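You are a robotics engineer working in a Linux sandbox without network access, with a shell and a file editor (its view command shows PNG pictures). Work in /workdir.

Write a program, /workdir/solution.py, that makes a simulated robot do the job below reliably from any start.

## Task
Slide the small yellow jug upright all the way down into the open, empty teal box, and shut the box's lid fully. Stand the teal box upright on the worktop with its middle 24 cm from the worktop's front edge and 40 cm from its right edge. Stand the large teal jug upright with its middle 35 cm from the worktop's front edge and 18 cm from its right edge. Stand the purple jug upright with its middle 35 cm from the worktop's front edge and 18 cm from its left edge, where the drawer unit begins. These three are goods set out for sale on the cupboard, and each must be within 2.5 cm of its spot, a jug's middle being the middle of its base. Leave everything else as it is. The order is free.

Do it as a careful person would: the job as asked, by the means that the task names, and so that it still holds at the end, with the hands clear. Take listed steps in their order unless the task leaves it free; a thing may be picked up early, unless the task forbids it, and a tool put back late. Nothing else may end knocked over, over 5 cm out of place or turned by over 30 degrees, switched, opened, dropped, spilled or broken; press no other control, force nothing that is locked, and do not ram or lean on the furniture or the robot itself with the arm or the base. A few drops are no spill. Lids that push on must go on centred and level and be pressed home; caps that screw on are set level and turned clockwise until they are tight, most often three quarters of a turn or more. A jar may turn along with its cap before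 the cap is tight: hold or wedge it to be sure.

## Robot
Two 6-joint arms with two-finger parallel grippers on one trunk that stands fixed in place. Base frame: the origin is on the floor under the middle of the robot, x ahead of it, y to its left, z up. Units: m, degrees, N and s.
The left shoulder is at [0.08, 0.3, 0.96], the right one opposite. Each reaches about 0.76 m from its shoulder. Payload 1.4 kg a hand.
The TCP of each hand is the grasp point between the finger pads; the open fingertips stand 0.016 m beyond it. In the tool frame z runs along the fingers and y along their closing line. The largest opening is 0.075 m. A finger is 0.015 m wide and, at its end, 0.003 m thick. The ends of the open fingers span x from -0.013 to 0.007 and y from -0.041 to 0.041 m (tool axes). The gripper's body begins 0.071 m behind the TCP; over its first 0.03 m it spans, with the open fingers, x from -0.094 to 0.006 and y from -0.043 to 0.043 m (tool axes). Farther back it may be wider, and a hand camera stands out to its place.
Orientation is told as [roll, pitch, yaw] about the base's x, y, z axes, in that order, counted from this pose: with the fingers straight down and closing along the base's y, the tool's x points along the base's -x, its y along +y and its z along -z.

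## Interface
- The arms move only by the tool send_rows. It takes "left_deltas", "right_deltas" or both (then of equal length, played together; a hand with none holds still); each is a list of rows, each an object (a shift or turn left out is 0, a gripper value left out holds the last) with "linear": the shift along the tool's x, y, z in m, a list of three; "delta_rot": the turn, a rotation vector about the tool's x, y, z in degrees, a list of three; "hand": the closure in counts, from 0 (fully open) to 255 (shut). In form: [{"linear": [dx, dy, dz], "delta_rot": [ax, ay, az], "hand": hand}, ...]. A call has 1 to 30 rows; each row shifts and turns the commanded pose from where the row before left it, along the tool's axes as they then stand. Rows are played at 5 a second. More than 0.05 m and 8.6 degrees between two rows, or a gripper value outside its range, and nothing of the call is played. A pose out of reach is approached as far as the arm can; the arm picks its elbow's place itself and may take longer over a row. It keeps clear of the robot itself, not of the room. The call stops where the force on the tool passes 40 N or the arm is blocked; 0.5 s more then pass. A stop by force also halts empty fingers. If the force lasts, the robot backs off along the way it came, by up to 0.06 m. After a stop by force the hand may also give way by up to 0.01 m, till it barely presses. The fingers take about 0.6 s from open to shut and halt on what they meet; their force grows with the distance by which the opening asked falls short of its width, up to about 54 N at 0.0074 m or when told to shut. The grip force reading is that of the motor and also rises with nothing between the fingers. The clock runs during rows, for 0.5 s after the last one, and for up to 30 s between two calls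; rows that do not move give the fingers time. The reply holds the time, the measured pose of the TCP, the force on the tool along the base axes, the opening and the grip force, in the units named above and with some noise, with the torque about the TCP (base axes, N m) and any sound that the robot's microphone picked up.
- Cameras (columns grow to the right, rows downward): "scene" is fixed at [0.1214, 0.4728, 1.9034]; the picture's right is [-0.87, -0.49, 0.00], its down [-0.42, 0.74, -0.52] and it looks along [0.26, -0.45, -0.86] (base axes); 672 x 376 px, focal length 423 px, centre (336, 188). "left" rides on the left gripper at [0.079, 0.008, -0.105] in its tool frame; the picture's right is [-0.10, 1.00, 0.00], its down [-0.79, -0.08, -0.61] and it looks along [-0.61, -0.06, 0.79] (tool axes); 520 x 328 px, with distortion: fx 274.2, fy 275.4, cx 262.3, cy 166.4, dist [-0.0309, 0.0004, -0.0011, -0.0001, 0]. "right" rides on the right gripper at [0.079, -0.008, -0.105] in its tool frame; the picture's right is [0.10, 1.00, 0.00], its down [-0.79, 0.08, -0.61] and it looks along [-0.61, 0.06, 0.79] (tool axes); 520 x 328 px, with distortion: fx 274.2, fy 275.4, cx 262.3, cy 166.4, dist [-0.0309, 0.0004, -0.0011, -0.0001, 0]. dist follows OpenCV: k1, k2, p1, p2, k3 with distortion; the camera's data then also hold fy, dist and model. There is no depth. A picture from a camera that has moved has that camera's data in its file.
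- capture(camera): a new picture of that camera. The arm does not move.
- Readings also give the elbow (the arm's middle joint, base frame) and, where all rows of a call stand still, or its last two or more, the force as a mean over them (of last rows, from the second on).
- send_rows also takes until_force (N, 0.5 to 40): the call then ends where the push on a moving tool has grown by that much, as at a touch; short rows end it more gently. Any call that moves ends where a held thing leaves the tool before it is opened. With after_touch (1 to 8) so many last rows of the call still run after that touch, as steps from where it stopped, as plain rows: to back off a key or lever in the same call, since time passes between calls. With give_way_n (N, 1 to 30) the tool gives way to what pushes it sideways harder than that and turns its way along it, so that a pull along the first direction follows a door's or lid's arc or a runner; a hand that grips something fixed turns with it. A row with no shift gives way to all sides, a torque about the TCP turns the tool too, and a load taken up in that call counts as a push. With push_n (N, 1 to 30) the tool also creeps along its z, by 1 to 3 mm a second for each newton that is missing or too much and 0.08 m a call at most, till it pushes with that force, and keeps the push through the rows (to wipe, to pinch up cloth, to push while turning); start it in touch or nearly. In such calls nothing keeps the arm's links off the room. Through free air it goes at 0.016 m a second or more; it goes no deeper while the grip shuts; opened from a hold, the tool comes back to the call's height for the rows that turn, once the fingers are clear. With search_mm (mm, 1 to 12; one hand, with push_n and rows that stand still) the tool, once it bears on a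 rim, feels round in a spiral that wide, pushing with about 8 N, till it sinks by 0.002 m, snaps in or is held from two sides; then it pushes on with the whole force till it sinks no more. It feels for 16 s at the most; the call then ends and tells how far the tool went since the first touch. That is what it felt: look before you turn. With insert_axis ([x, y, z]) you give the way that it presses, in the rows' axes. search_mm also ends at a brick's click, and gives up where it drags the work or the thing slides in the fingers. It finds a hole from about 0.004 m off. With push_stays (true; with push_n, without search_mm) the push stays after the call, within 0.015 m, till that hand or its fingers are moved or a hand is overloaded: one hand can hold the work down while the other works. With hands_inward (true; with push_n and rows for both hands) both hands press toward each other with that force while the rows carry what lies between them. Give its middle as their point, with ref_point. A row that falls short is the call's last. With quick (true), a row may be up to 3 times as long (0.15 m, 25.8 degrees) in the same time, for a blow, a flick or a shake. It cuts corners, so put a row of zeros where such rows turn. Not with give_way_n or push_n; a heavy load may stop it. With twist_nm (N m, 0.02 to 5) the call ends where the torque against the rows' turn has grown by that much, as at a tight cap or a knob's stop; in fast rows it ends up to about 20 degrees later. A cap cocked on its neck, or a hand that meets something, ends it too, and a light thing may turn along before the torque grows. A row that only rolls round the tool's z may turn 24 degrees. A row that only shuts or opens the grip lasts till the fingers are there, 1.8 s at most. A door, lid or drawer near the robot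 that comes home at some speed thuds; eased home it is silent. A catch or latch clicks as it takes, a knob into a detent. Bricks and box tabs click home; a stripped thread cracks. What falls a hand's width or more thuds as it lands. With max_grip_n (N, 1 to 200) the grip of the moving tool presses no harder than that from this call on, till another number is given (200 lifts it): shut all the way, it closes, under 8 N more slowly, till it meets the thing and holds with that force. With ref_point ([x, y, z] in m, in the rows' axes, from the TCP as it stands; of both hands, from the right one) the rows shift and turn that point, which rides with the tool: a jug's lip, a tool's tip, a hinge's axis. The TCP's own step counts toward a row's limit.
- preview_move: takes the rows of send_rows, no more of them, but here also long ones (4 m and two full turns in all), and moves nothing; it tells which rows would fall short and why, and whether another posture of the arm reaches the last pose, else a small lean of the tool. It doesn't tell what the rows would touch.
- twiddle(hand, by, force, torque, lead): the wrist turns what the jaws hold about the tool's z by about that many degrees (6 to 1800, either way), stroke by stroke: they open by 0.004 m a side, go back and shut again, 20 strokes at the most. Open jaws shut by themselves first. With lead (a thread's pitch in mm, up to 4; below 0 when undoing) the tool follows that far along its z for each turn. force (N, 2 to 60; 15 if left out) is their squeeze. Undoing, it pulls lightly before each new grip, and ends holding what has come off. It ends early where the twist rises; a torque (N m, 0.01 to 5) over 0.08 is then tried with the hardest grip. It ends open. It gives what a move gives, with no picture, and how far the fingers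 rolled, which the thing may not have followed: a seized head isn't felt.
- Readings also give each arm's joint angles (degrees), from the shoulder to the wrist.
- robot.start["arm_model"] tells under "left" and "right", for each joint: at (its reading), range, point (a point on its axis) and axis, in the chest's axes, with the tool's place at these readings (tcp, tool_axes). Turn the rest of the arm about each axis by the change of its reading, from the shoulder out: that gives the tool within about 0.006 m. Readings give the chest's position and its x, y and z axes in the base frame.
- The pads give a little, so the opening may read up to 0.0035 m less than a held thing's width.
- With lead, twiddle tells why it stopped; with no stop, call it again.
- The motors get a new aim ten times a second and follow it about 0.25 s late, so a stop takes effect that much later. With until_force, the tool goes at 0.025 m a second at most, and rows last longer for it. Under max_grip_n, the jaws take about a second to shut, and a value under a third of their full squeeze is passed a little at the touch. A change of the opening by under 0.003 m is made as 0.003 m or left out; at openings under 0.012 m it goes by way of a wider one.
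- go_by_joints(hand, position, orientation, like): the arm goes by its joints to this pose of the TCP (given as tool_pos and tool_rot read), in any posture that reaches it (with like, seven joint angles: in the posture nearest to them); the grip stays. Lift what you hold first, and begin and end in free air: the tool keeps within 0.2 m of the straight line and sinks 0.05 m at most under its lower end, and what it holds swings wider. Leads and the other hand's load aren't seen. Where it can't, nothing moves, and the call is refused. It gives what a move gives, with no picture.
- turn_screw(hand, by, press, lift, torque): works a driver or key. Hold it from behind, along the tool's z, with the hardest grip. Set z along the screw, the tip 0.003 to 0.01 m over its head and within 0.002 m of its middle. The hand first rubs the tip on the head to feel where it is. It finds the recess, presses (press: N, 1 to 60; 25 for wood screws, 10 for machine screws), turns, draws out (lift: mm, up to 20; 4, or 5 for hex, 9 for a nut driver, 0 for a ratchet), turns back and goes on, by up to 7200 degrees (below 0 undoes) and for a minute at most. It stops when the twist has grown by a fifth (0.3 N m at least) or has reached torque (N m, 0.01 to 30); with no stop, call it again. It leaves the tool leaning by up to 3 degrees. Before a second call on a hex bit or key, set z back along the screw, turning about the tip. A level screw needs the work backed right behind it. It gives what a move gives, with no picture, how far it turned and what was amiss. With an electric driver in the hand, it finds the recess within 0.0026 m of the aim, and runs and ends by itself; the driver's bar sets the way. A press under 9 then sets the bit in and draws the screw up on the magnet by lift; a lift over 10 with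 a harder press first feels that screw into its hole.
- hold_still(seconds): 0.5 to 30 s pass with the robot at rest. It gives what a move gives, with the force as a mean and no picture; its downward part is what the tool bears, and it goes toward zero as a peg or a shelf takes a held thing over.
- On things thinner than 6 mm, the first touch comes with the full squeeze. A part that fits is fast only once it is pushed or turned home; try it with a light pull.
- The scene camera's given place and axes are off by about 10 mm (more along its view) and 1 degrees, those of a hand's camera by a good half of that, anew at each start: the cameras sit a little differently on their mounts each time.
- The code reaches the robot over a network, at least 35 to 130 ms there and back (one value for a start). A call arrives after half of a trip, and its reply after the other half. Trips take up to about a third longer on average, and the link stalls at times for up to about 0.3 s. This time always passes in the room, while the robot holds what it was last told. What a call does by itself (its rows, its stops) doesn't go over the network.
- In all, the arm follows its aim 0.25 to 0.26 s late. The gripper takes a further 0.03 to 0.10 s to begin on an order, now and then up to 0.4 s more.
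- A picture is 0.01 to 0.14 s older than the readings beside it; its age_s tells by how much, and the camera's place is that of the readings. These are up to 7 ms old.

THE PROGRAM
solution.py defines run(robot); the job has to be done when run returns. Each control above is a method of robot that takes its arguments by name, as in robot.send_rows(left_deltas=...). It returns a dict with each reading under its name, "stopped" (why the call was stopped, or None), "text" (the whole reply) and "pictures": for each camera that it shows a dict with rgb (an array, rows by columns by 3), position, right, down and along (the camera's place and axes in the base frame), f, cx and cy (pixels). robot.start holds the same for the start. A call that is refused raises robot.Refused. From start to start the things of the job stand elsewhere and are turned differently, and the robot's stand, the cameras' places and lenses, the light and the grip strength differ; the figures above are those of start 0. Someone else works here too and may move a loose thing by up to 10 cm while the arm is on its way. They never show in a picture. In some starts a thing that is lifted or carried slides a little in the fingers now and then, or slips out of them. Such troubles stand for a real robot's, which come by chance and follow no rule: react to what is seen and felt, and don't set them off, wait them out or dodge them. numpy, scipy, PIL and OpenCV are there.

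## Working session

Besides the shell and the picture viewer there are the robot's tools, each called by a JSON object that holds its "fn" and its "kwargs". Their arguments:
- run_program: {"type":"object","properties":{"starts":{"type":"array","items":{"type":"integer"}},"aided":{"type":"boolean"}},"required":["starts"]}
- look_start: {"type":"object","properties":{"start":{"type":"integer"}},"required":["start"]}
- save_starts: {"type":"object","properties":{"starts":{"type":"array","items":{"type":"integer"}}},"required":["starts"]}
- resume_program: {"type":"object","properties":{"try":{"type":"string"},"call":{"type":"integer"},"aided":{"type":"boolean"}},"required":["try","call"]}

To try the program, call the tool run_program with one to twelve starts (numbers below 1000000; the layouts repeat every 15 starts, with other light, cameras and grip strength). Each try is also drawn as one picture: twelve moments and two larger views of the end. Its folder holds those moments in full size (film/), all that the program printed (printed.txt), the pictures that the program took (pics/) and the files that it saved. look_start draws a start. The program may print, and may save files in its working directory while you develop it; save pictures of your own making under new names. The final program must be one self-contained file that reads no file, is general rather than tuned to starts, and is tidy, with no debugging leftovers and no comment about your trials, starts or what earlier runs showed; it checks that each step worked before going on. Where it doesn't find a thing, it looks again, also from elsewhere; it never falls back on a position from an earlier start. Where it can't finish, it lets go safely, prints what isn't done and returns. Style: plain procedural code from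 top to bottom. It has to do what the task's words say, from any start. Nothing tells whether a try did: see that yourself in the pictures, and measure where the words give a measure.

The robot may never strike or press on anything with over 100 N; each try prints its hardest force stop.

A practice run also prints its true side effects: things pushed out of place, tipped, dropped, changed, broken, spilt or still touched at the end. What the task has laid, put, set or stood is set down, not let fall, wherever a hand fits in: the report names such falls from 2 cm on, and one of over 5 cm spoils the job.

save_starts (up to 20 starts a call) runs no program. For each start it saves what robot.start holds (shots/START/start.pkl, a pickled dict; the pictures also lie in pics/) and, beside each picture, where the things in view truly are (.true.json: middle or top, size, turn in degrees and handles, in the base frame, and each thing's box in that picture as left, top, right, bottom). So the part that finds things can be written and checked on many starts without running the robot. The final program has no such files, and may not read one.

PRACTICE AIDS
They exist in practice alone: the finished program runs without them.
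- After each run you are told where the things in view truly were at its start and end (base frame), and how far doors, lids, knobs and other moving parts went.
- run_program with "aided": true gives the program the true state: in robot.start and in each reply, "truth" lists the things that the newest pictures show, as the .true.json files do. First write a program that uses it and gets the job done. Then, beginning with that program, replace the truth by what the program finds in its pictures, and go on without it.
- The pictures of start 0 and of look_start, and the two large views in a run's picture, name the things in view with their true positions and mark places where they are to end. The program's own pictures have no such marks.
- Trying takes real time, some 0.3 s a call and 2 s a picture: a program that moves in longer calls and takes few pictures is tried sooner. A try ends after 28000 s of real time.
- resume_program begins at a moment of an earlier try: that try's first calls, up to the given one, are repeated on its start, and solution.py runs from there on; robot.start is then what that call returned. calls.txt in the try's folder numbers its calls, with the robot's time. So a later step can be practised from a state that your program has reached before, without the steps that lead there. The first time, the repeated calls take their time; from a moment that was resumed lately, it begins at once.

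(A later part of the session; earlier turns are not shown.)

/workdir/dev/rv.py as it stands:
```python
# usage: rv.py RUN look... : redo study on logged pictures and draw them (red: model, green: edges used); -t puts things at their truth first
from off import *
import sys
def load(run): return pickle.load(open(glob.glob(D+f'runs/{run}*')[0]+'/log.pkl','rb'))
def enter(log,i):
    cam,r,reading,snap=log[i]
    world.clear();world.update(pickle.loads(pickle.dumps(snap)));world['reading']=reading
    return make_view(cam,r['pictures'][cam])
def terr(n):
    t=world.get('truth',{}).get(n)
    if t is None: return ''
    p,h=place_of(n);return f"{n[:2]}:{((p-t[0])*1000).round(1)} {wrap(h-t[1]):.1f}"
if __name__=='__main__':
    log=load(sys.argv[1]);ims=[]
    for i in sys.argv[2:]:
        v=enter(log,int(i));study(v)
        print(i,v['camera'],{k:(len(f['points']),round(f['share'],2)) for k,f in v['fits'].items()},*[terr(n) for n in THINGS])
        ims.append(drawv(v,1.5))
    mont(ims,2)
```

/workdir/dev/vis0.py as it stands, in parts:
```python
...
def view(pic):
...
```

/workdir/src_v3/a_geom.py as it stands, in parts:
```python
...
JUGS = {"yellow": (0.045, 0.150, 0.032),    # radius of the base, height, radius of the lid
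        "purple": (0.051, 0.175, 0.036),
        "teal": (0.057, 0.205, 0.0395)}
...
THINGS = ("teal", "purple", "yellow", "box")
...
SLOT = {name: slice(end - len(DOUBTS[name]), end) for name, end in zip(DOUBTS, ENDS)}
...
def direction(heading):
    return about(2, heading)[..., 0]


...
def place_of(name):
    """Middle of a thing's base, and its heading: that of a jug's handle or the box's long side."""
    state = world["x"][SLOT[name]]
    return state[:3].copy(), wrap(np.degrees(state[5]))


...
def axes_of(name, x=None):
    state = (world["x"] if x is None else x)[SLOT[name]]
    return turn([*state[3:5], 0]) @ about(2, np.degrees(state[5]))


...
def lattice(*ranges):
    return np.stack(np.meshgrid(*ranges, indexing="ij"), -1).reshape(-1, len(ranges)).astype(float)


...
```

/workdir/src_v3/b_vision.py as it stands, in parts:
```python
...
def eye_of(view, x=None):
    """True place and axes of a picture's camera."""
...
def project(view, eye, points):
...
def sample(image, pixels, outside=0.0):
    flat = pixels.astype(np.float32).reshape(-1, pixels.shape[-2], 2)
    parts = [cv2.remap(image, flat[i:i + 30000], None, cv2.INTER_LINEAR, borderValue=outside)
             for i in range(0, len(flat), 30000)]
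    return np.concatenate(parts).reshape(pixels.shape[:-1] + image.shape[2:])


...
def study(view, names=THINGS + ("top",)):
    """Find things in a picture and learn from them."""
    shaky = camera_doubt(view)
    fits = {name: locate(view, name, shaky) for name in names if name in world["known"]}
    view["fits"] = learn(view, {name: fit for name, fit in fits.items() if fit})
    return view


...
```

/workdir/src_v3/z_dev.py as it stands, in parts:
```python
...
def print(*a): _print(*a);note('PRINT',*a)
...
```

{"fn": "run_program", "kwargs": {"starts": [212,213,214,215,216,217,218,219,220,221,222,223]}}

```text
start 212: the program ran to its end; ended at 262 s after 187 calls; force stops 0; side effects: none; picture: runs/020_start212/film.png
truly, at the start (base frame, m): small vacuum jug middle [0.552, -0.159, 0.945], turned 60.0 degrees; small jug box middle [0.589, 0.091, 0.966], turned -180.0 degrees; small jug box lid middle [0.589, 0.003, 1.103], turned to 133.6 degrees (shut 0.0, open 170.0); large vacuum jug middle [0.474, -0.399, 0.972], turned -180.0 degrees; medium vacuum jug middle [0.495, 0.299, 0.957], turned -180.0 degrees; medium jug lid middle [0.511, 0.299, 1.04], turned 180.0 degrees; large jug lid middle [0.49, -0.399, 1.07], turned 180.0 degrees; small jug lid middle [0.544, -0.173, 1.015], turned 60.0 degrees; right store cupboard door middle [0.397, -0.249, 0.491], turned to 0.0 degrees (shut 0.0, open 108.0); left store cupboard door middle [0.397, 0.149, 0.491], turned to 0.0 degrees (shut 0.0, open 108.0)
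truly, at the end (base frame, m): small jug box middle [0.603, -0.055, 0.966], turned 180.0 degrees; small jug box lid middle [0.603, -0.054, 1.061], turned to -0.0 degrees (shut 0.0, open 170.0); large vacuum jug middle [0.7, -0.275, 0.972], turned -172.0 degrees; medium vacuum jug middle [0.699, 0.172, 0.957], turned -179.0 degrees
truly, parts that move: small jug box lid turns from 0 (shut) to 170 (open) degrees: 133.6 at the start, -0 to 140.8 on the way, -0 at the end; right store cupboard door turns from 0 (shut) to 108 (open) degrees: 0 at the start, 0 to 0 on the way, 0 at the end; left store cupboard door turns from 0 (shut) to 108 (open) degrees: 0 at the start, 0 to 0 on the way, 0 at the end
Done.

start 213: the program ran to its end; ended at 270 s after 187 calls; force stops 0; side effects: none; picture: runs/020_start213/film.png
truly, at the start (base frame, m): small vacuum jug middle [0.525, -0.003, 0.945], turned 107.0 degrees; small jug box top [0.535, 0.15, 0.873], turned -180.0 degrees; small jug box middle [0.535, 0.15, 0.966], turned -180.0 degrees; small jug box lid middle [0.535, 0.062, 1.103], turned to 133.6 degrees (shut 0.0, open 170.0); large vacuum jug middle [0.452, -0.278, 0.972], turned -180.0 degrees; medium vacuum jug middle [0.453, 0.304, 0.957], turned -180.0 degrees; medium jug lid middle [0.469, 0.304, 1.04], turned 180.0 degrees; large jug lid middle [0.468, -0.278, 1.07], turned 180.0 degrees; right store cupboard door middle [0.397, -0.249, 0.491], turned to 0.0 degrees (shut 0.0, open 108.0); top supply unit drawer middle [0.582, 0.67, 0.744], slid to 0.0 (shut 0.0, open 0.445); small jug lid middle [0.53, -0.019, 1.015], turned 107.0 degrees
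truly, at the end (base frame, m): small jug box middle [0.607, -0.046, 0.966], turned -175.0 degrees; small jug box lid middle [0.607, -0.045, 1.061], turned to -0.0 degrees (shut 0.0, open 170.0); large vacuum jug middle [0.7, -0.264, 0.972], turned 179.0 degrees; medium vacuum jug middle [0.699, 0.172, 0.957], turned -179.0 degrees
truly, parts that move: small jug box lid turns from 0 (shut) to 170 (open) degrees: 133.6 at the start, -0 to 170 on the way, -0 at the end; right store cupboard door turns from 0 (shut) to 108 (open) degrees: 0 at the start, 0 to 0 on the way, 0 at the end; top supply unit drawer slides from 0 (shut) to 445 (open) mm: 0 at the start, 0 to 0 on the way, 0 at the end
Done.

start 214: the program ran to its end; ended at 275 s after 184 calls; force stops 0; side effects: none; picture: runs/020_start214/film.png
truly, at the start (base frame, m): small vacuum jug middle [0.563, -0.234, 0.945], turned 2.0 degrees; small jug box middle [0.595, -0.031, 0.966], turned -180.0 degrees; store cupboard worktop top [0.648, -0.1, 0.87], turned -90.0 degrees; small jug box lid middle [0.595, -0.119, 1.103], turned to 133.6 degrees (shut 0.0, open 170.0); large vacuum jug middle [0.483, -0.457, 0.972], turned -180.0 degrees; medium vacuum jug middle [0.461, 0.248, 0.957], turned -180.0 degrees; medium jug lid middle [0.477, 0.248, 1.04], turned 180.0 degrees; small jug lid middle [0.547, -0.235, 1.015], turned 2.0 degrees; large jug lid middle [0.499, -0.457, 1.07], turned 180.0 degrees; top supply unit drawer middle [0.582, 0.62, 0.744], slid to 0.0 (shut 0.0, open 0.445); right store cupboard door middle [0.397, -0.299, 0.491], turned to 0.0 degrees (shut 0.0, open 108.0); microfibre cloth middle [0.647, 0.621, 0.873], its own corners [[0.824, 0.464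, 0.873], [0.803, 0.786, 0.875], [0.48, 0.772, 0.873], [0.501, 0.45, 0.875]], 100% lying open
truly, at the end (base frame, m): small jug box middle [0.605, -0.1, 0.966], turned -175.0 degrees; small jug box lid middle [0.605, -0.099, 1.061], turned to -0.0 degrees (shut 0.0, open 170.0); large vacuum jug middle [0.702, -0.328, 0.972], turned -167.0 degrees; medium vacuum jug middle [0.698, 0.12, 0.957], turned -176.0 degrees
truly, parts that move: small jug box lid turns from 0 (shut) to 170 (open) degrees: 133.6 at the start, -0 to 170 on the way, -0 at the end; top supply unit drawer slides from 0 (shut) to 445 (open) mm: 0 at the start, 0 to 0 on the way, 0 at the end; right store cupboard door turns from 0 (shut) to 108 (open) degrees: 0 at the start, 0 to 0 on the way, 0 at the end
Done.

start 215: the program ran to its end; ended at 341 s after 210 calls; force stops 0; side effects: none; picture: runs/020_start215/film.png
truly, at the start (base frame, m): small vacuum jug middle [0.539, -0.25, 0.945], turned -28.0 degrees; small jug box middle [0.578, 0.146, 0.966], turned -180.0 degrees; store cupboard worktop top [0.598, -0.1, 0.87], turned -90.0 degrees; small jug box lid middle [0.578, 0.058, 1.103], turned to 133.6 degrees (shut 0.0, open 170.0); large vacuum jug middle [0.437, -0.402, 0.972], turned -180.0 degrees; medium vacuum jug middle [0.394, 0.19, 0.957], turned -180.0 degrees; medium jug lid middle [0.41, 0.19, 1.04], turned 180.0 degrees; large jug lid middle [0.453, -0.402, 1.07], turned 180.0 degrees; small jug lid middle [0.525, -0.242, 1.015], turned -28.0 degrees
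truly, at the end (base frame, m): small jug box middle [0.56, -0.098, 0.966], turned -176.0 degrees; small jug box lid middle [0.56, -0.097, 1.061], turned to -0.0 degrees (shut 0.0, open 170.0); large vacuum jug middle [0.652, -0.325, 0.972], turned -156.0 degrees; medium vacuum jug middle [0.647, 0.119, 0.957], turned -176.0 degrees; large jug lid middle [0.667, -0.319, 1.07], turned -156.0 degrees
truly, parts that move: small jug box lid turns from 0 (shut) to 170 (open) degrees: 133.6 at the start, -0 to 170 on the way, -0 at the end
Done.

start 216: the program ran to its end; ended at 259 s after 184 calls; force stops 0; side effects: none; picture: runs/020_start216/film.png
truly, at the start (base frame, m): small vacuum jug middle [0.584, -0.166, 0.945], turned 46.0 degrees; small jug box middle [0.596, 0.008, 0.966], turned -180.0 degrees; store cupboard worktop top [0.698, -0.1, 0.87], turned -90.0 degrees; small jug box lid middle [0.596, -0.08, 1.103], turned to 133.6 degrees (shut 0.0, open 170.0); large vacuum jug middle [0.525, -0.408, 0.972], turned -180.0 degrees; medium vacuum jug middle [0.47, 0.136, 0.957], turned -180.0 degrees; medium jug lid middle [0.486, 0.136, 1.04], turned 180.0 degrees; large jug lid middle [0.541, -0.408, 1.07], turned 180.0 degrees; small jug lid middle [0.573, -0.178, 1.015], turned 46.0 degrees; right store cupboard door middle [0.447, -0.299, 0.491], turned to 0.0 degrees (shut 0.0, open 108.0)
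truly, at the end (base frame, m): small jug box middle [0.658, -0.098, 0.966], turned -175.0 degrees; small jug box lid middle [0.658, -0.097, 1.061], turned to -0.0 degrees (shut 0.0, open 170.0); large vacuum jug middle [0.748, -0.327, 0.972], turned -180.0 degrees; medium vacuum jug middle [0.75, 0.114, 0.957], turned -178.0 degrees
truly, parts that move: small jug box lid turns from 0 (shut) to 170 (open) degrees: 133.6 at the start, -0 to 170 on the way, -0 at the end; right store cupboard door turns from 0 (shut) to 108 (open) degrees: 0 at the start, 0 to 0 on the way, 0 at the end
Done.

start 217: the program ran to its end; ended at 259 s after 181 calls; force stops 0; side effects: none; picture: runs/020_start217/film.png
truly, at the start (base frame, m): small vacuum jug middle [0.531, -0.188, 0.945], turned -3.0 degrees; small jug box middle [0.528, 0.023, 0.966], turned -180.0 degrees; store cupboard worktop top [0.648, -0.05, 0.87], turned -90.0 degrees; small jug box lid middle [0.528, -0.065, 1.103], turned to 133.6 degrees (shut 0.0, open 170.0); large vacuum jug middle [0.472, -0.374, 0.972], turned -180.0 degrees; medium vacuum jug middle [0.461, 0.288, 0.957], turned -180.0 degrees; medium jug lid middle [0.477, 0.288, 1.04], turned 180.0 degrees; small jug lid middle [0.515, -0.187, 1.015], turned -3.0 degrees; large jug lid middle [0.488, -0.374, 1.07], turned 180.0 degrees; right store cupboard door middle [0.397, -0.249, 0.491], turned to 0.0 degrees (shut 0.0, open 108.0); left store cupboard door middle [0.397, 0.149, 0.491], turned to 0.0 degrees (shut 0.0, open 108.0)
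truly, at the end (base frame, m): small jug box middle [0.605, -0.049, 0.966], turned -171.0 degrees; small jug box lid middle [0.604, -0.048, 1.061], turned to -0.0 degrees (shut 0.0, open 170.0); large vacuum jug middle [0.702, -0.28, 0.972], turned -171.0 degrees; medium vacuum jug middle [0.698, 0.172, 0.957], turned -179.0 degrees
truly, parts that move: small jug box lid turns from 0 (shut) to 170 (open) degrees: 133.6 at the start, -0 to 170 on the way, -0 at the end; right store cupboard door turns from 0 (shut) to 108 (open) degrees: 0 at the start, 0 to 0 on the way, 0 at the end; left store cupboard door turns from 0 (shut) to 108 (open) degrees: 0 at the start, 0 to 0 on the way, 0 at the end
Done.

start 218: the program ran to its end; ended at 273 s after 192 calls; force stops 0; side effects: none; picture: runs/020_start218/film.png
truly, at the start (base frame, m): small vacuum jug middle [0.538, -0.128, 0.945], turned -31.0 degrees; small jug box top [0.52, 0.069, 0.873], turned -180.0 degrees; small jug box middle [0.52, 0.069, 0.966], turned -180.0 degrees; small jug box lid middle [0.52, -0.019, 1.103], turned to 133.6 degrees (shut 0.0, open 170.0); large vacuum jug middle [0.455, -0.335, 0.972], turned -180.0 degrees; medium vacuum jug middle [0.498, 0.263, 0.957], turned -180.0 degrees; medium jug lid middle [0.514, 0.263, 1.04], turned 180.0 degrees; large jug lid middle [0.471, -0.335, 1.07], turned 180.0 degrees; small jug lid middle [0.524, -0.12, 1.015], turned -31.0 degrees; right store cupboard door middle [0.397, -0.199, 0.491], turned to 0.0 degrees (shut 0.0, open 108.0); left store cupboard door middle [0.397, 0.199, 0.491], turned to 0.0 degrees (shut 0.0, open 108.0)
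truly, at the end (base frame, m): small jug box middle [0.607, -0.004, 0.966], turned -179.0 degrees; small jug box lid middle [0.607, -0.002, 1.061], turned to -0.0 degrees (shut 0.0, open 170.0); large vacuum jug middle [0.699, -0.223, 0.972], turned -168.0 degrees; medium vacuum jug middle [0.698, 0.222, 0.957], turned -180.0 degrees
truly, parts that move: small jug box lid turns from 0 (shut) to 170 (open) degrees: 133.6 at the start, -0 to 167.5 on the way, -0 at the end; right store cupboard door turns from 0 (shut) to 108 (open) degrees: 0 at the start, 0 to 0 on the way, 0 at the end; left store cupboard door turns from 0 (shut) to 108 (open) degrees: 0 at the start, 0 to 0 on the way, 0 at the end
Done.

start 219: the program ran to its end; ended at 268 s after 182 calls; force stops 0; side effects: none; picture: runs/020_start219/film.png
truly, at the start (base frame, m): small vacuum jug middle [0.556, -0.205, 0.945], turned 59.0 degrees; small jug box middle [0.584, 0.093, 0.966], turned -180.0 degrees; small jug box lid middle [0.584, 0.005, 1.103], turned to 133.6 degrees (shut 0.0, open 170.0); large vacuum jug middle [0.508, -0.367, 0.972], turned -180.0 degrees; medium vacuum jug middle [0.461, 0.251, 0.957], turned -180.0 degrees; medium jug lid middle [0.477, 0.251, 1.04], turned 180.0 degrees; small jug lid middle [0.548, -0.219, 1.015], turned 59.0 degrees; large jug lid middle [0.524, -0.367, 1.07], turned 180.0 degrees; top supply unit drawer middle [0.582, 0.62, 0.744], slid to 0.0 (shut 0.0, open 0.445); right store cupboard door middle [0.397, -0.299, 0.491], turned to 0.0 degrees (shut 0.0, open 108.0); microfibre cloth middle [0.647, 0.621, 0.873], its own corners [[0.824, 0.464, 0.873], [0.803, 0.786, 0.875], [0.48, 0.772, 0.873], [0.501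, 0.45, 0.875]], 100% lying open
truly, at the end (base frame, m): small jug box middle [0.605, -0.096, 0.966], turned -178.0 degrees; small jug box lid middle [0.605, -0.095, 1.061], turned to -0.0 degrees (shut 0.0, open 170.0); large vacuum jug middle [0.699, -0.324, 0.972], turned -171.0 degrees; medium vacuum jug middle [0.7, 0.124, 0.957], turned -178.0 degrees
truly, parts that move: small jug box lid turns from 0 (shut) to 170 (open) degrees: 133.6 at the start, -0 to 138.2 on the way, -0 at the end; top supply unit drawer slides from 0 (shut) to 445 (open) mm: 0 at the start, 0 to 0 on the way, 0 at the end; right store cupboard door turns from 0 (shut) to 108 (open) degrees: 0 at the start, 0 to 0 on the way, 0 at the end
Done.

start 220: the program ran to its end; ended at 283 s after 190 calls; force stops 0; side effects: none; picture: runs/020_start220/film.png
truly, at the start (base frame, m): small vacuum jug middle [0.564, -0.184, 0.945], turned -86.0 degrees; small jug box middle [0.594, 0.119, 0.966], turned -180.0 degrees; small jug box lid middle [0.594, 0.031, 1.103], turned to 133.6 degrees (shut 0.0, open 170.0); large vacuum jug middle [0.518, -0.319, 0.972], turned -180.0 degrees; medium vacuum jug middle [0.468, 0.332, 0.957], turned -180.0 degrees; medium jug lid middle [0.484, 0.332, 1.04], turned 180.0 degrees; small jug lid middle [0.563, -0.168, 1.015], turned -86.0 degrees; large jug lid middle [0.534, -0.319, 1.07], turned 180.0 degrees; right store cupboard door middle [0.397, -0.199, 0.491], turned to 0.0 degrees (shut 0.0, open 108.0); left store cupboard door middle [0.397, 0.199, 0.491], turned to 0.0 degrees (shut 0.0, open 108.0)
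truly, at the end (base frame, m): small jug box middle [0.59, -0.003, 0.966], turned -175.0 degrees; small jug box lid middle [0.59, -0.002, 1.061], turned to -0.0 degrees (shut 0.0, open 170.0); large vacuum jug middle [0.707, -0.233, 0.972], turned -135.0 degrees; medium vacuum jug middle [0.696, 0.222, 0.957], turned 180.0 degrees
truly, parts that move: small jug box lid turns from 0 (shut) to 170 (open) degrees: 133.6 at the start, -0 to 169.3 on the way, -0 at the end; right store cupboard door turns from 0 (shut) to 108 (open) degrees: 0 at the start, 0 to 0 on the way, 0 at the end; left store cupboard door turns from 0 (shut) to 108 (open) degrees: 0 at the start, 0 to 0 on the way, 0 at the end
Done.

start 221: the program ran to its end; ended at 267 s after 183 calls; force stops 0; side effects: none; picture: runs/020_start221/film.png
truly, at the start (base frame, m): small vacuum jug middle [0.52, -0.205, 0.945], turned -126.0 degrees; small jug box middle [0.57, 0.008, 0.966], turned -180.0 degrees; small jug box lid middle [0.57, -0.08, 1.103], turned to 133.6 degrees (shut 0.0, open 170.0); large vacuum jug middle [0.454, -0.397, 0.972], turned -180.0 degrees; medium vacuum jug middle [0.431, 0.217, 0.957], turned -180.0 degrees; medium jug lid middle [0.447, 0.217, 1.04], turned 180.0 degrees; large jug lid middle [0.47, -0.397, 1.07], turned 180.0 degrees; small jug lid middle [0.53, -0.192, 1.015], turned -126.0 degrees; right store cupboard door middle [0.397, -0.299, 0.491], turned to 0.0 degrees (shut 0.0, open 108.0); top supply unit drawer middle [0.582, 0.62, 0.744], slid to 0.0 (shut 0.0, open 0.445)
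truly, at the end (base frame, m): small jug box middle [0.6, -0.097, 0.966], turned -179.0 degrees; small jug box lid middle [0.6, -0.096, 1.061], turned to -0.0 degrees (shut 0.0, open 170.0); large vacuum jug middle [0.699, -0.327, 0.972], turned -180.0 degrees; medium vacuum jug middle [0.698, 0.117, 0.957], turned -180.0 degrees
truly, parts that move: small jug box lid turns from 0 (shut) to 170 (open) degrees: 133.6 at the start, -0 to 166.2 on the way, -0 at the end; right store cupboard door turns from 0 (shut) to 108 (open) degrees: 0 at the start, 0 to 0 on the way, 0 at the end; top supply unit drawer slides from 0 (shut) to 445 (open) mm: 0 at the start, 0 to 0 on the way, 0 at the end
Done.

start 222: the program ran to its end; ended at 268 s after 184 calls; force stops 0; side effects: none; picture: runs/020_start222/film.png
truly, at the start (base frame, m): small vacuum jug middle [0.577, -0.314, 0.945], turned -66.0 degrees; small jug box middle [0.625, -0.048, 0.966], turned -180.0 degrees; store cupboard worktop top [0.648, -0.15, 0.87], turned -90.0 degrees; small jug box lid middle [0.625, -0.136, 1.103], turned to 133.6 degrees (shut 0.0, open 170.0); large vacuum jug middle [0.495, -0.486, 0.972], turned -180.0 degrees; medium vacuum jug middle [0.542, 0.187, 0.957], turned -180.0 degrees; small jug lid middle [0.57, -0.299, 1.015], turned -66.0 degrees; medium jug lid middle [0.558, 0.187, 1.04], turned 180.0 degrees; large jug lid middle [0.511, -0.486, 1.07], turned 180.0 degrees; right store cupboard door middle [0.397, -0.349, 0.491], turned to 0.0 degrees (shut 0.0, open 108.0); top supply unit drawer middle [0.582, 0.57, 0.744], slid to 0.0 (shut 0.0, open 0.445); microfibre cloth middle [0.647, 0.571, 0.873], its own corners [[0.824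, 0.414, 0.873], [0.803, 0.736, 0.875], [0.48, 0.722, 0.873], [0.501, 0.4, 0.875]], 100% lying open
truly, at the end (base frame, m): small jug box middle [0.603, -0.148, 0.966], turned -178.0 degrees; small jug box lid middle [0.603, -0.146, 1.061], turned to -0.0 degrees (shut 0.0, open 170.0); large vacuum jug middle [0.706, -0.384, 0.972], turned -142.0 degrees; medium vacuum jug middle [0.7, 0.073, 0.957], turned -178.0 degrees
truly, parts that move: small jug box lid turns from 0 (shut) to 170 (open) degrees: 133.6 at the start, -0 to 147.4 on the way, -0 at the end; right store cupboard door turns from 0 (shut) to 108 (open) degrees: 0 at the start, 0 to 0 on the way, 0 at the end; top supply unit drawer slides from 0 (shut) to 445 (open) mm: 0 at the start, 0 to 0 on the way, 0 at the end
Done.

start 223: the program ran to its end; ended at 323 s after 223 calls; force stops 0; side effects: none; picture: runs/020_start223/film.png
truly, at the start (base frame, m): small vacuum jug middle [0.554, -0.193, 0.945], turned -108.0 degrees; small jug box middle [0.589, 0.075, 0.966], turned -180.0 degrees; store cupboard worktop top [0.698, -0.05, 0.87], turned -90.0 degrees; small jug box lid middle [0.589, -0.013, 1.103], turned to 133.6 degrees (shut 0.0, open 170.0); large vacuum jug middle [0.484, -0.389, 0.972], turned -180.0 degrees; medium vacuum jug middle [0.468, 0.304, 0.957], turned -180.0 degrees; medium jug lid middle [0.484, 0.304, 1.04], turned 180.0 degrees; large jug lid middle [0.5, -0.389, 1.07], turned 180.0 degrees; small jug lid middle [0.559, -0.177, 1.015], turned -108.0 degrees; right store cupboard door middle [0.447, -0.249, 0.491], turned to 0.0 degrees (shut 0.0, open 108.0); left store cupboard door middle [0.447, 0.149, 0.491], turned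 to 0.0 degrees (shut 0.0, open 108.0)
truly, at the end (base frame, m): small jug box middle [0.656, -0.05, 0.966], turned -169.0 degrees; small jug box lid middle [0.656, -0.049, 1.061], turned to -0.0 degrees (shut 0.0, open 170.0); large vacuum jug middle [0.749, -0.281, 0.972], turned -173.0 degrees; medium vacuum jug middle [0.75, 0.169, 0.957], turned -175.0 degrees
truly, parts that move: small jug box lid turns from 0 (shut) to 170 (open) degrees: 133.6 at the start, -0 to 170 on the way, -0 at the end; right store cupboard door turns from 0 (shut) to 108 (open) degrees: 0 at the start, 0 to 0 on the way, 0 at the end; left store cupboard door turns from 0 (shut) to 108 (open) degrees: 0 at the start, 0 to 0 on the way, 0 at the end
Trouble: there is no clear way for the right hand.
Done.
```

```bash
cd /workdir/dev && cat > inb.py <<'EOF'
from rv import *
import re
def peeks(run):
    log=load(run);txt=open(glob.glob(D+f'runs/{run}*')[0]+'/log.txt').read()
    e=[int(k) for k in re.findall(r'PEEK (\d+)',txt)]
    return log,e[-1],next(i for i,l in enumerate(log) if l[3]['packed'])
if __name__=='__main__':
  ims=[]
  for run in sys.argv[1:]:
    log,e,f=peeks(run)
    for i in (e,f):
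        v=enter(log,i);eye=eye_of(v)
        im=log[i][1]['pictures'][v['camera']]['rgb'][::-1,::-1,::-1]
        ims.append(cv2.resize(np.ascontiguousarray(im[90:,110:410]),None,fx=0.7,fy=0.7,interpolation=cv2.INTER_AREA))
  rows=[np.hstack(ims[i:i+6]) for i in range(0,len(ims),6)]
  cv2.imwrite('/workdir/z.png',np.vstack(rows))
EOF
OMP_NUM_THREADS=1 python3 inb.py $(for s in $(seq 212 223); do echo 020_start$s; done); cd ..; grep -B14 -A12 "PRINT Trouble" runs/020_start223/log.txt | cut -c1-170; grep -E "bo\(" runs/020_start220/log.txt | tail -4 | cut -c1-200
```

```text
LOOK 24 r te46/88 ye38/64 to22/100 |
  #98 t132 r1 (0.459,-0.393,1.048,15.4,54.7) F-2,-0,-1 g75.0/0  S0.4,-0.0,-0.0,0.0,0.6,0.2
  #99 t132 r1 (0.459,-0.392,1.047,15.1,54.3) F2,-1,1 g75.0/0  S0.2,0.0,0.0,0.4,0.4,0.2
  #100 t134 r7 (0.488,-0.384,1.018,15.0,53.5) F-4,0,-1 g75.0/0  S0.5,0.4,-0.2,-0.4,0.6,0.5
  #101 t135 r1 (0.491,-0.383,1.017,15.1,53.4) F-4,-0,-2 g75.0/0  S0.6,0.2,0.0,-1.2,0.7,0.6
  #102 t136 r1 (0.494,-0.383,1.020,15.1,54.3) F-2,-0,-1 g75.0/0  S0.5,0.0,0.1,-0.8,0.6,0.7
  #103 t137 r1 (0.494,-0.383,1.020,14.7,54.4) F-0,-1,1 g75.0/0  S0.5,-0.1,0.2,-0.1,0.6,0.2
  #104 t138 r3 (0.494,-0.383,1.020,14.8,54.4) F-2,0,0 g62.7/59  S0.5,-0.2,0.2,-0.2,0.6,0.3
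  #105 t140 r4 (0.491,-0.381,1.022,14.8,53.3) F-0,-0,-4 g62.7/58  S0.2,-0.4,-1.2,0.8,0.2,0.0
  #106 t140 r1 (0.486,-0.380,1.023,14.8,51.8) F2,-1,-2 g62.7/59  S0.0,-0.6,-1.4,-1.2,-0.2,-0.1
  #107 t141 r1 (0.487,-0.382,1.025,14.8,52.2) F1,0,-3 g62.7/59  S0.1,-0.9,-1.3,-3.0,-0.5,-0.0
  #108 t142 r1 (0.493,-0.384,1.030,14.8,53.7) F-4,2,-6 g62.7/59  S0.1,-1.2,-1.1,-3.1,-0.8,0.0
LOOK 25 r te26/87 ye44/85 to21/100 | ye(0.498,-0.382,0.880,-165,t3)
LOOK 26 l te33/62 ye28/82 bo78/81 to24/96 | ye(0.494,-0.383,0.880,-165,t1)
PRINT Trouble: there is no clear way for the right hand.
  #112 t152 r4 (0.494,-0.384,1.021,14.7,53.5) F2,-1,3 g62.7/58  S0.0,-0.3,1.0,-0.9,-0.0,0.0
  #113 t153 r1 (0.494,-0.385,1.020,14.6,53.5) F-2,1,-1 g62.7/59  S0.0,0.0,-0.1,0.1,-0.1,-0.1
  #114 t155 r3 (0.494,-0.385,1.021,14.6,53.5) F-2,2,-2 g74.7/0  S0.0,0.0,-0.0,0.0,-0.0,-0.0
  #115 t156 r6 (0.463,-0.395,1.046,14.4,53.6) F3,0,2 g74.7/0  S-0.1,-0.8,0.3,0.7,-0.4,-0.4
  #116 t159 l11 (0.244,0.298,1.123,-12.2,33.6) F1,-1,2 g74.7/0  S1.3,-0.2,0.1,0.5,1.1,1.1
  #117 t162 r10 (0.237,-0.300,1.117,12.6,32.8) F-1,-2,-4 g74.7/0  S0.3,-0.2,-0.5,0.5,0.5,0.5
LOOK 27 s te67/71 pu80/85 ye49/52 bo36/95 to97/101 | ye(0.494,-0.384,0.870,-165,t0)
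LOOK 28 l pu61/73 bo89/89 to37/100 |
LOOK 29 r te59/75 pu48/79 ye69/87 bo66/93 to59/100 |
PEEK 30
  #121 t168 r19 (0.455,-0.127,1.122,0.7,36.9) F0,-2,0 g74.7/0  S-0.1,1.3,-1.4,0.9,0.5,0.6
LOOK 30 r bo62/83 to25/100 |
LOOK 9 r te75/87 ye62/90 | pu(0.479,0.328,0.870,-180,t0) ye(0.555,-0.176,0.870,-87,t0) bo(0.588,0.113,0.870,-0,t0)
LOOK 19 l te34/79 pu63/85 bo77/84 to41/105 | bo(0.441,-0.125,0.870,-0,t0)
LOOK 30 r te66/70 pu41/91 bo64/85 to50/100 | pu(0.475,0.328,0.870,-180,t0) bo(0.444,-0.129,0.870,0,t0)
LOOK 34 l te25/86 pu64/85 bo61/90 to54/98 | bo(0.585,-0.009,0.870,5,t0)
```

View /workdir/z.png

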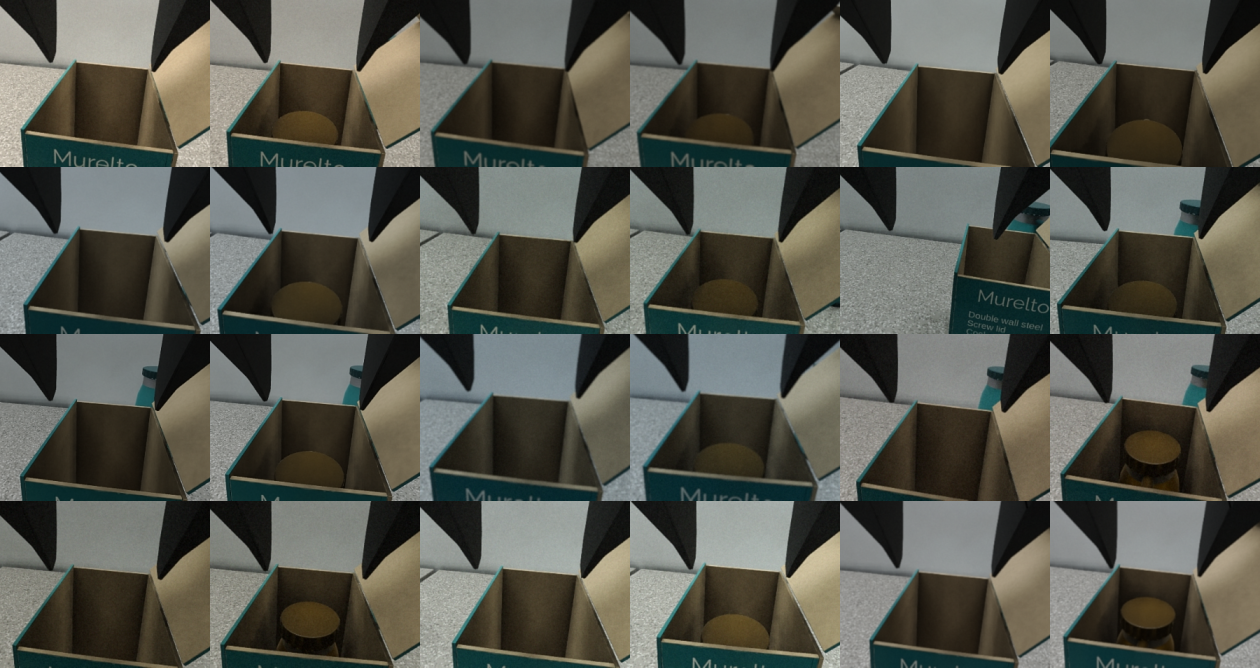

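```bash
cd /workdir/dev && grep -A5 -B3 PEEK ../runs/020_start217/log.txt | cut -c1-200; cat > inb2.py <<'EOF'
from inb import *
def score(view):
    middle,axes=place_of('box')[0],axes_of('box')
    _,height,lid=JUGS['yellow']
    centres=lattice(np.arange(-0.03,0.041,0.003),[-0.006,0,0.006],[height+0.004])
    arc=direction(np.linspace(-60,60,13))
    eye=eye_of(view)
    def ochre(r):
        c=sample(view['image'],project(view,eye,middle+(centres[:,None]+r*arc)@axes.T))
        return c[...,0]-c[...,2], (c[...,0]-c[...,2])/(c.mean(-1)+0.12)
    (a,b),(c,d)=ochre(lid-0.007),ochre(lid+0.007)
    return np.median(a-c,axis=1).max(),np.median(b-d,axis=1).max(),centres[np.median(b-d,axis=1).argmax()][0]
for s in range(212,224):
    log,e,f=peeks(f'020_start{s}');out=[]
    for i in (e,f):
        v=enter(log,i);study(v);out+=[np.round(score(v),3),'box' in v['fits']]
    print(s,*out)
EOF
OMP_NUM_THREADS=1 python3 inb2.py
```

```text
  #80 t103 l3 (0.243,0.303,1.117,-11.5,32.6) F-0,-1,-2 g74.9/0  S-0.6,-0.4,-0.2,0.4,-0.1,-0.3
LOOK 19 l pu82/87 bo56/84 to43/100 | bo(0.446,-0.122,0.870,5,t0)
LOOK 20 s te77/82 pu81/86 ye70/74 to80/100 |
PEEK 21
  #83 t108 r16 (0.404,-0.126,1.118,4.6,36.2) F-6,-4,-8 g74.9/0  S-0.2,0.2,-0.1,0.1,-0.0,0.1
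LOOK 21 r bo57/73 to26/96 | bo(0.495,-0.190,0.870,-3,t0)
  #85 t112 r10 (0.241,-0.299,1.120,11.1,33.4) F2,1,2 g74.9/0  S-0.8,0.4,-0.4,0.8,-0.8,-1.2
  #87 t115 l13 (0.333,-0.015,1.148,-47.9,42.2) F-3,4,-4 g74.9/0  S-0.1,0.4,0.3,-0.7,0.2,0.2
LOOK 22 l te35/73 ye59/82 bo64/74 to18/100 |
212 [ 0.016  0.021 -0.027] True [ 0.184  0.234 -0.009] True
213 [ 0.018  0.018 -0.012] True [ 0.153  0.234 -0.021] True
214 [ 0.013  0.016 -0.027] True [ 0.164  0.241 -0.018] True
215 [ 0.013  0.014 -0.024] True [ 0.177  0.272 -0.012] True
216 [ 0.022  0.025 -0.012] True [ 0.159  0.261 -0.009] True
217 [0.019 0.024 0.027] True [ 0.155  0.242 -0.012] True
218 [ 0.018  0.018 -0.   ] True [ 0.161  0.249 -0.015] True
219 [ 0.015  0.021 -0.03 ] True [ 0.162  0.263 -0.012] True
220 [ 0.016  0.041 -0.03 ] True [0.23 0.39 0.03] True
221 [ 0.018  0.04  -0.027] True [0.257 0.374 0.021] True
222 [ 0.017  0.019 -0.03 ] True [ 0.192  0.26  -0.012] True
223 [ 0.015  0.012 -0.021] True [0.222 0.372 0.03 ] True
```

```bash
cd /workdir && sed -n '/#74 /,/#120 /p' runs/020_start217/log.txt | cut -c1-150 | grep -vE " [rl]1 "; cat > dev/moved.py <<'EOF'
# estimate jumps of standing things between pictures (shoves)
import sys,glob,pickle,numpy as np
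from off import *
for a in sys.argv[1:]:
  for r in sorted(glob.glob(f'/workdir/runs/{a}*')):
    log=pickle.load(open(r+'/log.pkl','rb'));out=[]
    for k,line in enumerate(open(r+'/log.txt')):
        import re
        m=re.match(r'LOOK (\d+) ',line)
        if not m or int(m[1])<9: continue
        x=log[int(m[1])][3]
        for n,v in re.findall(r' (te|pu|ye|bo)\(([^)]*)\)',line.split('|')[1]):
            n=next(t for t in THINGS if t.startswith(n));p=np.array([float(t.strip('t')) for t in v.split(',')])
            d=np.linalg.norm(p[:2]-x['x'][SLOT[n]][:2])
            if d>0.012: out.append(f"{m[1]}:{n} {d*100:.1f}cm{' held' if n in x['held'] else ''}")
    print(r[-12:],*out)
EOF
cd dev && python3 moved.py 015 016 019 020 | awk 'NF>1'
```

```text
  #75 t94 l5 (0.428,-0.071,1.052,4.8,58.2) F4,-9,7 g2.6/57  S-0.1,0.0,0.6,-0.4,0.0,-0.2
  #77 t96 l3 (0.427,-0.071,1.052,4.8,58.1) F0,-1,1 g30.4/0  S0.0,-0.1,0.2,-0.2,-0.1,0.1
  #78 t98 l6 (0.414,-0.071,1.097,4.6,58.0) F-3,9,-6 g30.4/0  S-0.1,0.2,0.2,-0.2,-0.4,-0.0
  #79 t102 l15 (0.244,0.303,1.117,-11.5,32.6) F1,-3,0 g30.4/0  S-0.4,-0.4,-0.3,0.5,0.1,-0.2
  #80 t103 l3 (0.243,0.303,1.117,-11.5,32.6) F-0,-1,-2 g74.9/0  S-0.6,-0.4,-0.2,0.4,-0.1,-0.3
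LOOK 19 l pu82/87 bo56/84 to43/100 | bo(0.446,-0.122,0.870,5,t0)
LOOK 20 s te77/82 pu81/86 ye70/74 to80/100 |
PEEK 21
  #83 t108 r16 (0.404,-0.126,1.118,4.6,36.2) F-6,-4,-8 g74.9/0  S-0.2,0.2,-0.1,0.1,-0.0,0.1
LOOK 21 r bo57/73 to26/96 | bo(0.495,-0.190,0.870,-3,t0)
  #85 t112 r10 (0.241,-0.299,1.120,11.1,33.4) F2,1,2 g74.9/0  S-0.8,0.4,-0.4,0.8,-0.8,-1.2
  #87 t115 l13 (0.333,-0.015,1.148,-47.9,42.2) F-3,4,-4 g74.9/0  S-0.1,0.4,0.3,-0.7,0.2,0.2
LOOK 22 l te35/73 ye59/82 bo64/74 to18/100 |
  #90 t118 r7 (0.309,-0.416,1.043,15.0,41.6) F1,1,1 g74.9/0  S-0.5,0.5,0.1,-0.3,-1.0,-0.6
LOOK 23 r te51/85 ye70/74 bo67/100 to41/100 |
  #92 t120 r7 (0.406,-0.388,1.042,15.9,49.7) F-5,1,-3 g74.9/0  S-0.0,0.4,-0.8,-0.3,0.2,0.3
LOOK 24 r te48/86 ye38/64 bo35/97 to16/100 |
  #95 t123 r7 (0.443,-0.380,1.026,15.0,50.7) F-1,-1,3 g74.9/0  S0.1,0.7,-0.1,-0.3,0.3,0.6
  #97 t125 r3 (0.443,-0.379,1.020,14.6,50.0) F-1,0,2 g62.7/57  S-0.2,0.5,0.1,-0.2,-0.1,0.1
  #98 t127 r4 (0.438,-0.379,1.021,14.6,48.7) F-3,2,-5 g62.7/58  S-0.3,0.2,-1.0,-0.1,-0.6,-0.2
LOOK 25 r te31/70 ye45/92 to17/106 | ye(0.443,-0.379,0.880,15,t0)
LOOK 26 l te35/73 ye54/81 bo65/75 to18/100 | ye(0.438,-0.378,0.879,15,t2)
  #104 t144 r27 (0.470,-0.189,1.235,-0.1,58.1) F-2,-0,-6 g62.7/57  S-0.2,-0.0,-2.2,-3.2,0.4,-0.0
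LOOK 27 r ye41/82 | ye(0.490,-0.185,1.087,0,t7)
LOOK 28 l te33/79 ye46/68 bo68/83 to23/100 |
  #107 t146 r4 (0.474,-0.190,1.224,-1.0,57.2) F5,2,3 g62.7/57  S-0.2,-0.4,-2.3,-3.1,0.8,0.2
  #109 t149 r9 (0.475,-0.191,1.186,-1.6,57.1) F4,2,2 g62.7/57  S-0.2,-1.8,-0.8,-3.9,0.2,0.3
  #110 t153 r15 (0.477,-0.191,1.072,-1.7,51.4) F4,3,-0 g62.7/57  S-0.4,-1.8,-0.7,-3.3,-0.2,0.2
  #111 t155 r11 (0.490,-0.191,1.042,-1.3,45.1) F-2,2,-3 g62.7/57  S-0.5,0.1,-1.6,-1.7,-0.1,0.2
  #113 t158 r3 (0.489,-0.191,1.043,-1.0,45.1) F-0,0,1 g65.6/0  S-0.1,0.0,0.1,-0.1,-0.0,0.3
  #114 t161 r8 (0.481,-0.191,1.094,-1.1,45.1) F-4,-2,-3 g67.8/0  S-0.0,0.4,-0.6,0.3,-0.1,0.2
  #115 t164 l13 (0.244,0.300,1.120,-12.1,33.3) F1,-2,0 g74.9/0  S0.1,-0.2,0.6,0.1,0.3,0.3
  #116 t165 r5 (0.455,-0.191,1.115,-1.5,36.3) F-5,-3,-6 g67.8/0  S0.1,0.5,-0.7,0.5,-0.3,0.6
LOOK 29 r te23/92 bo76/72 to16/100 |
  #118 t169 r10 (0.242,-0.300,1.122,11.2,33.2) F2,2,3 g67.8/0  S0.1,-0.0,-0.0,0.6,-0.3,-0.4
  #119 t170 r3 (0.241,-0.299,1.122,11.4,33.0) F1,0,2 g74.6/0  S-0.1,0.1,-0.1,0.3,-0.4,-0.4
LOOK 30 r te72/85 pu41/89 bo76/94 to59/100 |
LOOK 31 s te77/82 pu80/85 to92/100 |
  #124 t173 r8 (0.312,-0.152,1.054,-12.1,41.0) F-0,0,0 g74.6/0  S0.1,0.2,-0.4,-0.5,0.1,0.3
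LOOK 32 r bo55/93 to33/100 |
  #126 t175 r3 (0.312,-0.152,1.054,-12.2,41.2) F-1,-3,-3 g30.4/0  S0.0,0.2,-0.4,-0.5,0.0,0.2
  #127 t179 r12 (0.465,-0.136,1.094,-1.0,58.1) F-6,-2,-4 g30.4/0  S-0.3,0.8,-1.2,-0.2,-0.2,-0.4
LOOK 33 r bo31/100 to13/100 |
  #130 t182 r7 (0.484,-0.138,1.060,-1.0,58.8) F-1,0,2 g30.4/0  S-0.4,0.4,0.5,-0.4,-0.7,-0.3
  #134 t186 r3 (0.481,-0.138,1.052,-1.0,57.7) F0,0,0 g2.6/57  S-0.2,0.0,-0.5,0.1,-0.2,0.1
  #135 t187 r4 (0.480,-0.138,1.053,-1.3,57.1) F-3,-3,-4 g2.6/57  S-0.2,-0.4,-0.8,-0.2,-0.3,-0.4
  #139 t193 r15 (0.576,-0.005,1.057,9.4,57.4) F-6,-5,-6 g2.6/57  S0.0,-1.4,-1.2,-3.7,1.0,-1.4
  #140 t194 r4 (0.578,-0.002,1.053,9.4,58.0) F0,0,3 g2.6/57  S-0.1,-0.4,1.0,-0.1,-0.1,-0.2
  #142 t197 r3 (0.578,-0.003,1.053,9.4,58.1) F-0,-0,-0 g30.4/0  S0.0,0.1,-0.2,0.2,0.0,-0.0
  #143 t199 r6 (0.566,-0.006,1.095,9.6,58.3) F-6,-5,-5 g30.4/0  S0.2,1.0,-2.2,1.6,0.5,0.2
  #144 t203 r16 (0.240,-0.299,1.122,11.3,31.9) F0,2,-3 g30.4/0  S-1.4,-0.2,-0.6,0.5,-1.3,-1.5
  #145 t204 r3 (0.240,-0.298,1.123,11.6,32.1) F1,2,-1 g74.9/0  S-1.2,-0.1,-0.6,0.5,-0.8,-1.1
LOOK 34 r te78/83 pu44/88 bo55/93 to65/100 | bo(0.602,-0.049,0.870,10,t0)
LOOK 35 s te74/79 pu80/85 to104/101 |
  #149 t208 r11 (0.421,-0.093,1.059,12.9,41.2) F-4,-3,-4 g74.9/0  S-0.6,-0.3,0.7,-1.3,-0.3,-0.4
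LOOK 36 r te68/72 bo60/97 to24/100 |
  #151 t214 r3 (0.423,-0.092,1.061,12.9,41.7) F-2,-2,-1 g0.0/0  S-0.6,-0.3,0.7,-0.7,-0.3,-0.5
  #152 t217 r11 (0.560,-0.194,1.094,24.1,70.2) F-2,0,0 g0.0/0  S-0.5,0.5,-0.4,-0.1,-0.7,-0.5
  #153 t222 r20 (0.576,-0.028,1.085,24.8,71.4) F-7,-6,-0 g0.0/0  S0.0,1.0,-0.4,0.8,-0.1,0.4
  #154 t224 r11 (0.579,-0.021,1.073,24.6,75.4) F1,1,4 g0.0/0  thud S0.0,1.2,0.7,3.6,-0.0,0.4
  #155 t226 r7 (0.572,-0.025,1.119,24.6,70.6) F-6,-3,-4 g0.0/0  S-0.0,0.7,-1.1,1.0,-0.0,0.2
  #156 t229 r3 (0.572,-0.026,1.119,24.5,70.6) F0,0,0 g74.9/0  S0.0,0.7,-0.9,0.9,-0.1,0.2
  #158 t231 r7 (0.462,-0.108,1.090,24.1,41.0) F4,2,2 g74.9/0  S-0.6,-0.7,-0.4,0.8,-0.7,-0.6
LOOK 37 r te34/77 pu35/92 bo34/100 to21/100 |
LOOK 38 s te77/82 pu75/82 bo28/100 to96/101 |
  #161 t234 r11 (0.237,-0.300,1.122,11.8,33.2) F1,2,-3 g74.9/0  S-0.4,-0.3,0.0,0.1,-0.6,-0.7
  #164 t236 l6 (0.337,0.290,1.043,-0.7,42.0) F-0,1,3 g74.9/0  S-0.3,-0.1,0.8,-0.5,-0.4,-0.6
LOOK 39 l pu59/70 bo39/93 |
  #166 t239 l6 (0.362,0.291,0.970,0.3,61.5) F3,-0,2 g74.9/0  S-0.7,-0.1,0.6,-0.7,-0.7,-0.2
LOOK 40 l pu68/82 bo22/81 |
  #169 t242 l7 (0.398,0.288,0.947,0.3,61.4) F-2,-1,-1 g74.9/0  S0.3,0.5,-0.7,-0.5,0.4,0.3
  #171 t244 l3 (0.404,0.291,0.952,-0.4,62.1) F-2,-1,-0 g11.8/57  S-0.4,0.3,-0.7,-0.2,-0.5,-0.1
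  #172 t249 l22 (0.640,0.171,0.952,0.2,62.6) F-8,4,0 g11.8/57  S-0.4,1.0,-1.9,0.8,-0.2,-0.3
  #174 t252 l3 (0.641,0.173,0.952,0.4,62.7) F-0,0,-0 g74.9/0  S-0.1,-0.1,0.1,0.0,0.1,0.0
  #175 t254 l6 (0.602,0.171,0.970,0.1,62.4) F5,-1,0 g74.9/0  S-0.1,-0.8,0.6,-0.1,-0.1,-0.2
  #176 t258 l15 (0.237,0.301,1.116,-11.9,33.1) F-2,1,-7 g74.9/0  S-0.8,0.3,-0.9,0.3,-0.6,-0.5
LOOK 41 l te23/100 pu71/76 bo41/84 to55/106 | pu(0.715,0.172,0.870,-179,t0)
LOOK 42 s te76/81 pu86/91 bo26/93 to104/99 |
LOOK 43 s te76/81 pu84/89 bo25/89 to105/100 |
LOOK 44 l te23/100 pu70/74 bo41/82 to54/104 |
LOOK 45 r te78/83 bo44/88 to64/100 |
PRINT Done.
real 346.24517917633057
019_start200 30:yellow 1.3cm held
019_start209 34:box 5.8cm
019_start210 15:box 2.2cm
020_start216 27:yellow 1.3cm held
020_start217 21:box 8.4cm
020_start220 34:box 1.7cm
020_start222 33:purple 3.9cm 34:purple 3.8cm 37:teal 2.7cm 38:teal 2.8cm
```

```bash
cd /workdir && grep -E "^LOOK (3[2-9]|4.) " runs/020_start222/log.txt | cut -c1-170; grep -E "^LOOK (1[3-6]) " runs/019_start210/log.txt | cut -c1-170; cd dev; OMP_NUM_THREADS=1 python3 rv.py 020_start222 33 37
```

```text
LOOK 32 r pu57/77 bo58/92 to30/100 |
LOOK 33 r pu41/91 bo27/104 to16/100 | pu(0.594,0.213,0.870,-180,t0)
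LOOK 34 r te42/86 pu70/74 bo81/96 to60/100 | pu(0.563,0.192,0.870,-180,t0) bo(0.605,-0.144,0.870,4,t0)
LOOK 35 s te81/86 pu77/82 bo97/96 to88/100 |
LOOK 36 r te68/92 pu41/91 bo55/92 to20/91 |
LOOK 37 r te45/67 pu53/71 bo33/100 to16/100 | te(0.748,-0.381,0.870,-141,t0)
LOOK 38 s te81/86 pu76/81 bo25/71 to89/100 | te(0.722,-0.373,0.870,-141,t0)
LOOK 39 l pu70/74 bo24/80 to11/100 |
LOOK 40 l pu74/83 to10/100 |
LOOK 41 l te48/76 pu70/80 bo54/84 to60/100 | pu(0.720,0.075,0.870,-179,t0)
LOOK 42 s te81/86 pu69/73 bo62/87 to94/100 |
LOOK 43 s te81/86 pu69/73 bo62/87 to94/100 |
LOOK 44 l te50/81 pu69/78 bo54/84 to60/100 |
LOOK 45 r te43/88 bo55/96 to66/100 |
LOOK 13 r te43/98 pu37/95 ye67/71 bo62/102 to11/92 |
LOOK 14 r te47/73 ye28/48 |
LOOK 15 r te84/89 pu63/69 ye68/84 bo81/93 to22/105 | ye(0.436,-0.380,0.870,-168,t0) bo(0.560,0.090,0.870,15,t0)
LOOK 16 s te83/88 pu51/74 ye61/65 to96/98 |
33 right {'purple': (41, np.float64(0.91)), 'box': (27, np.float64(1.04)), 'top': (16, np.float64(1.0))}    
37 right {'teal': (45, np.float64(0.67)), 'purple': (53, np.float64(0.71)), 'box': (33, np.float64(1.0)), 'top': (16, np.float64(1.0))}    
```

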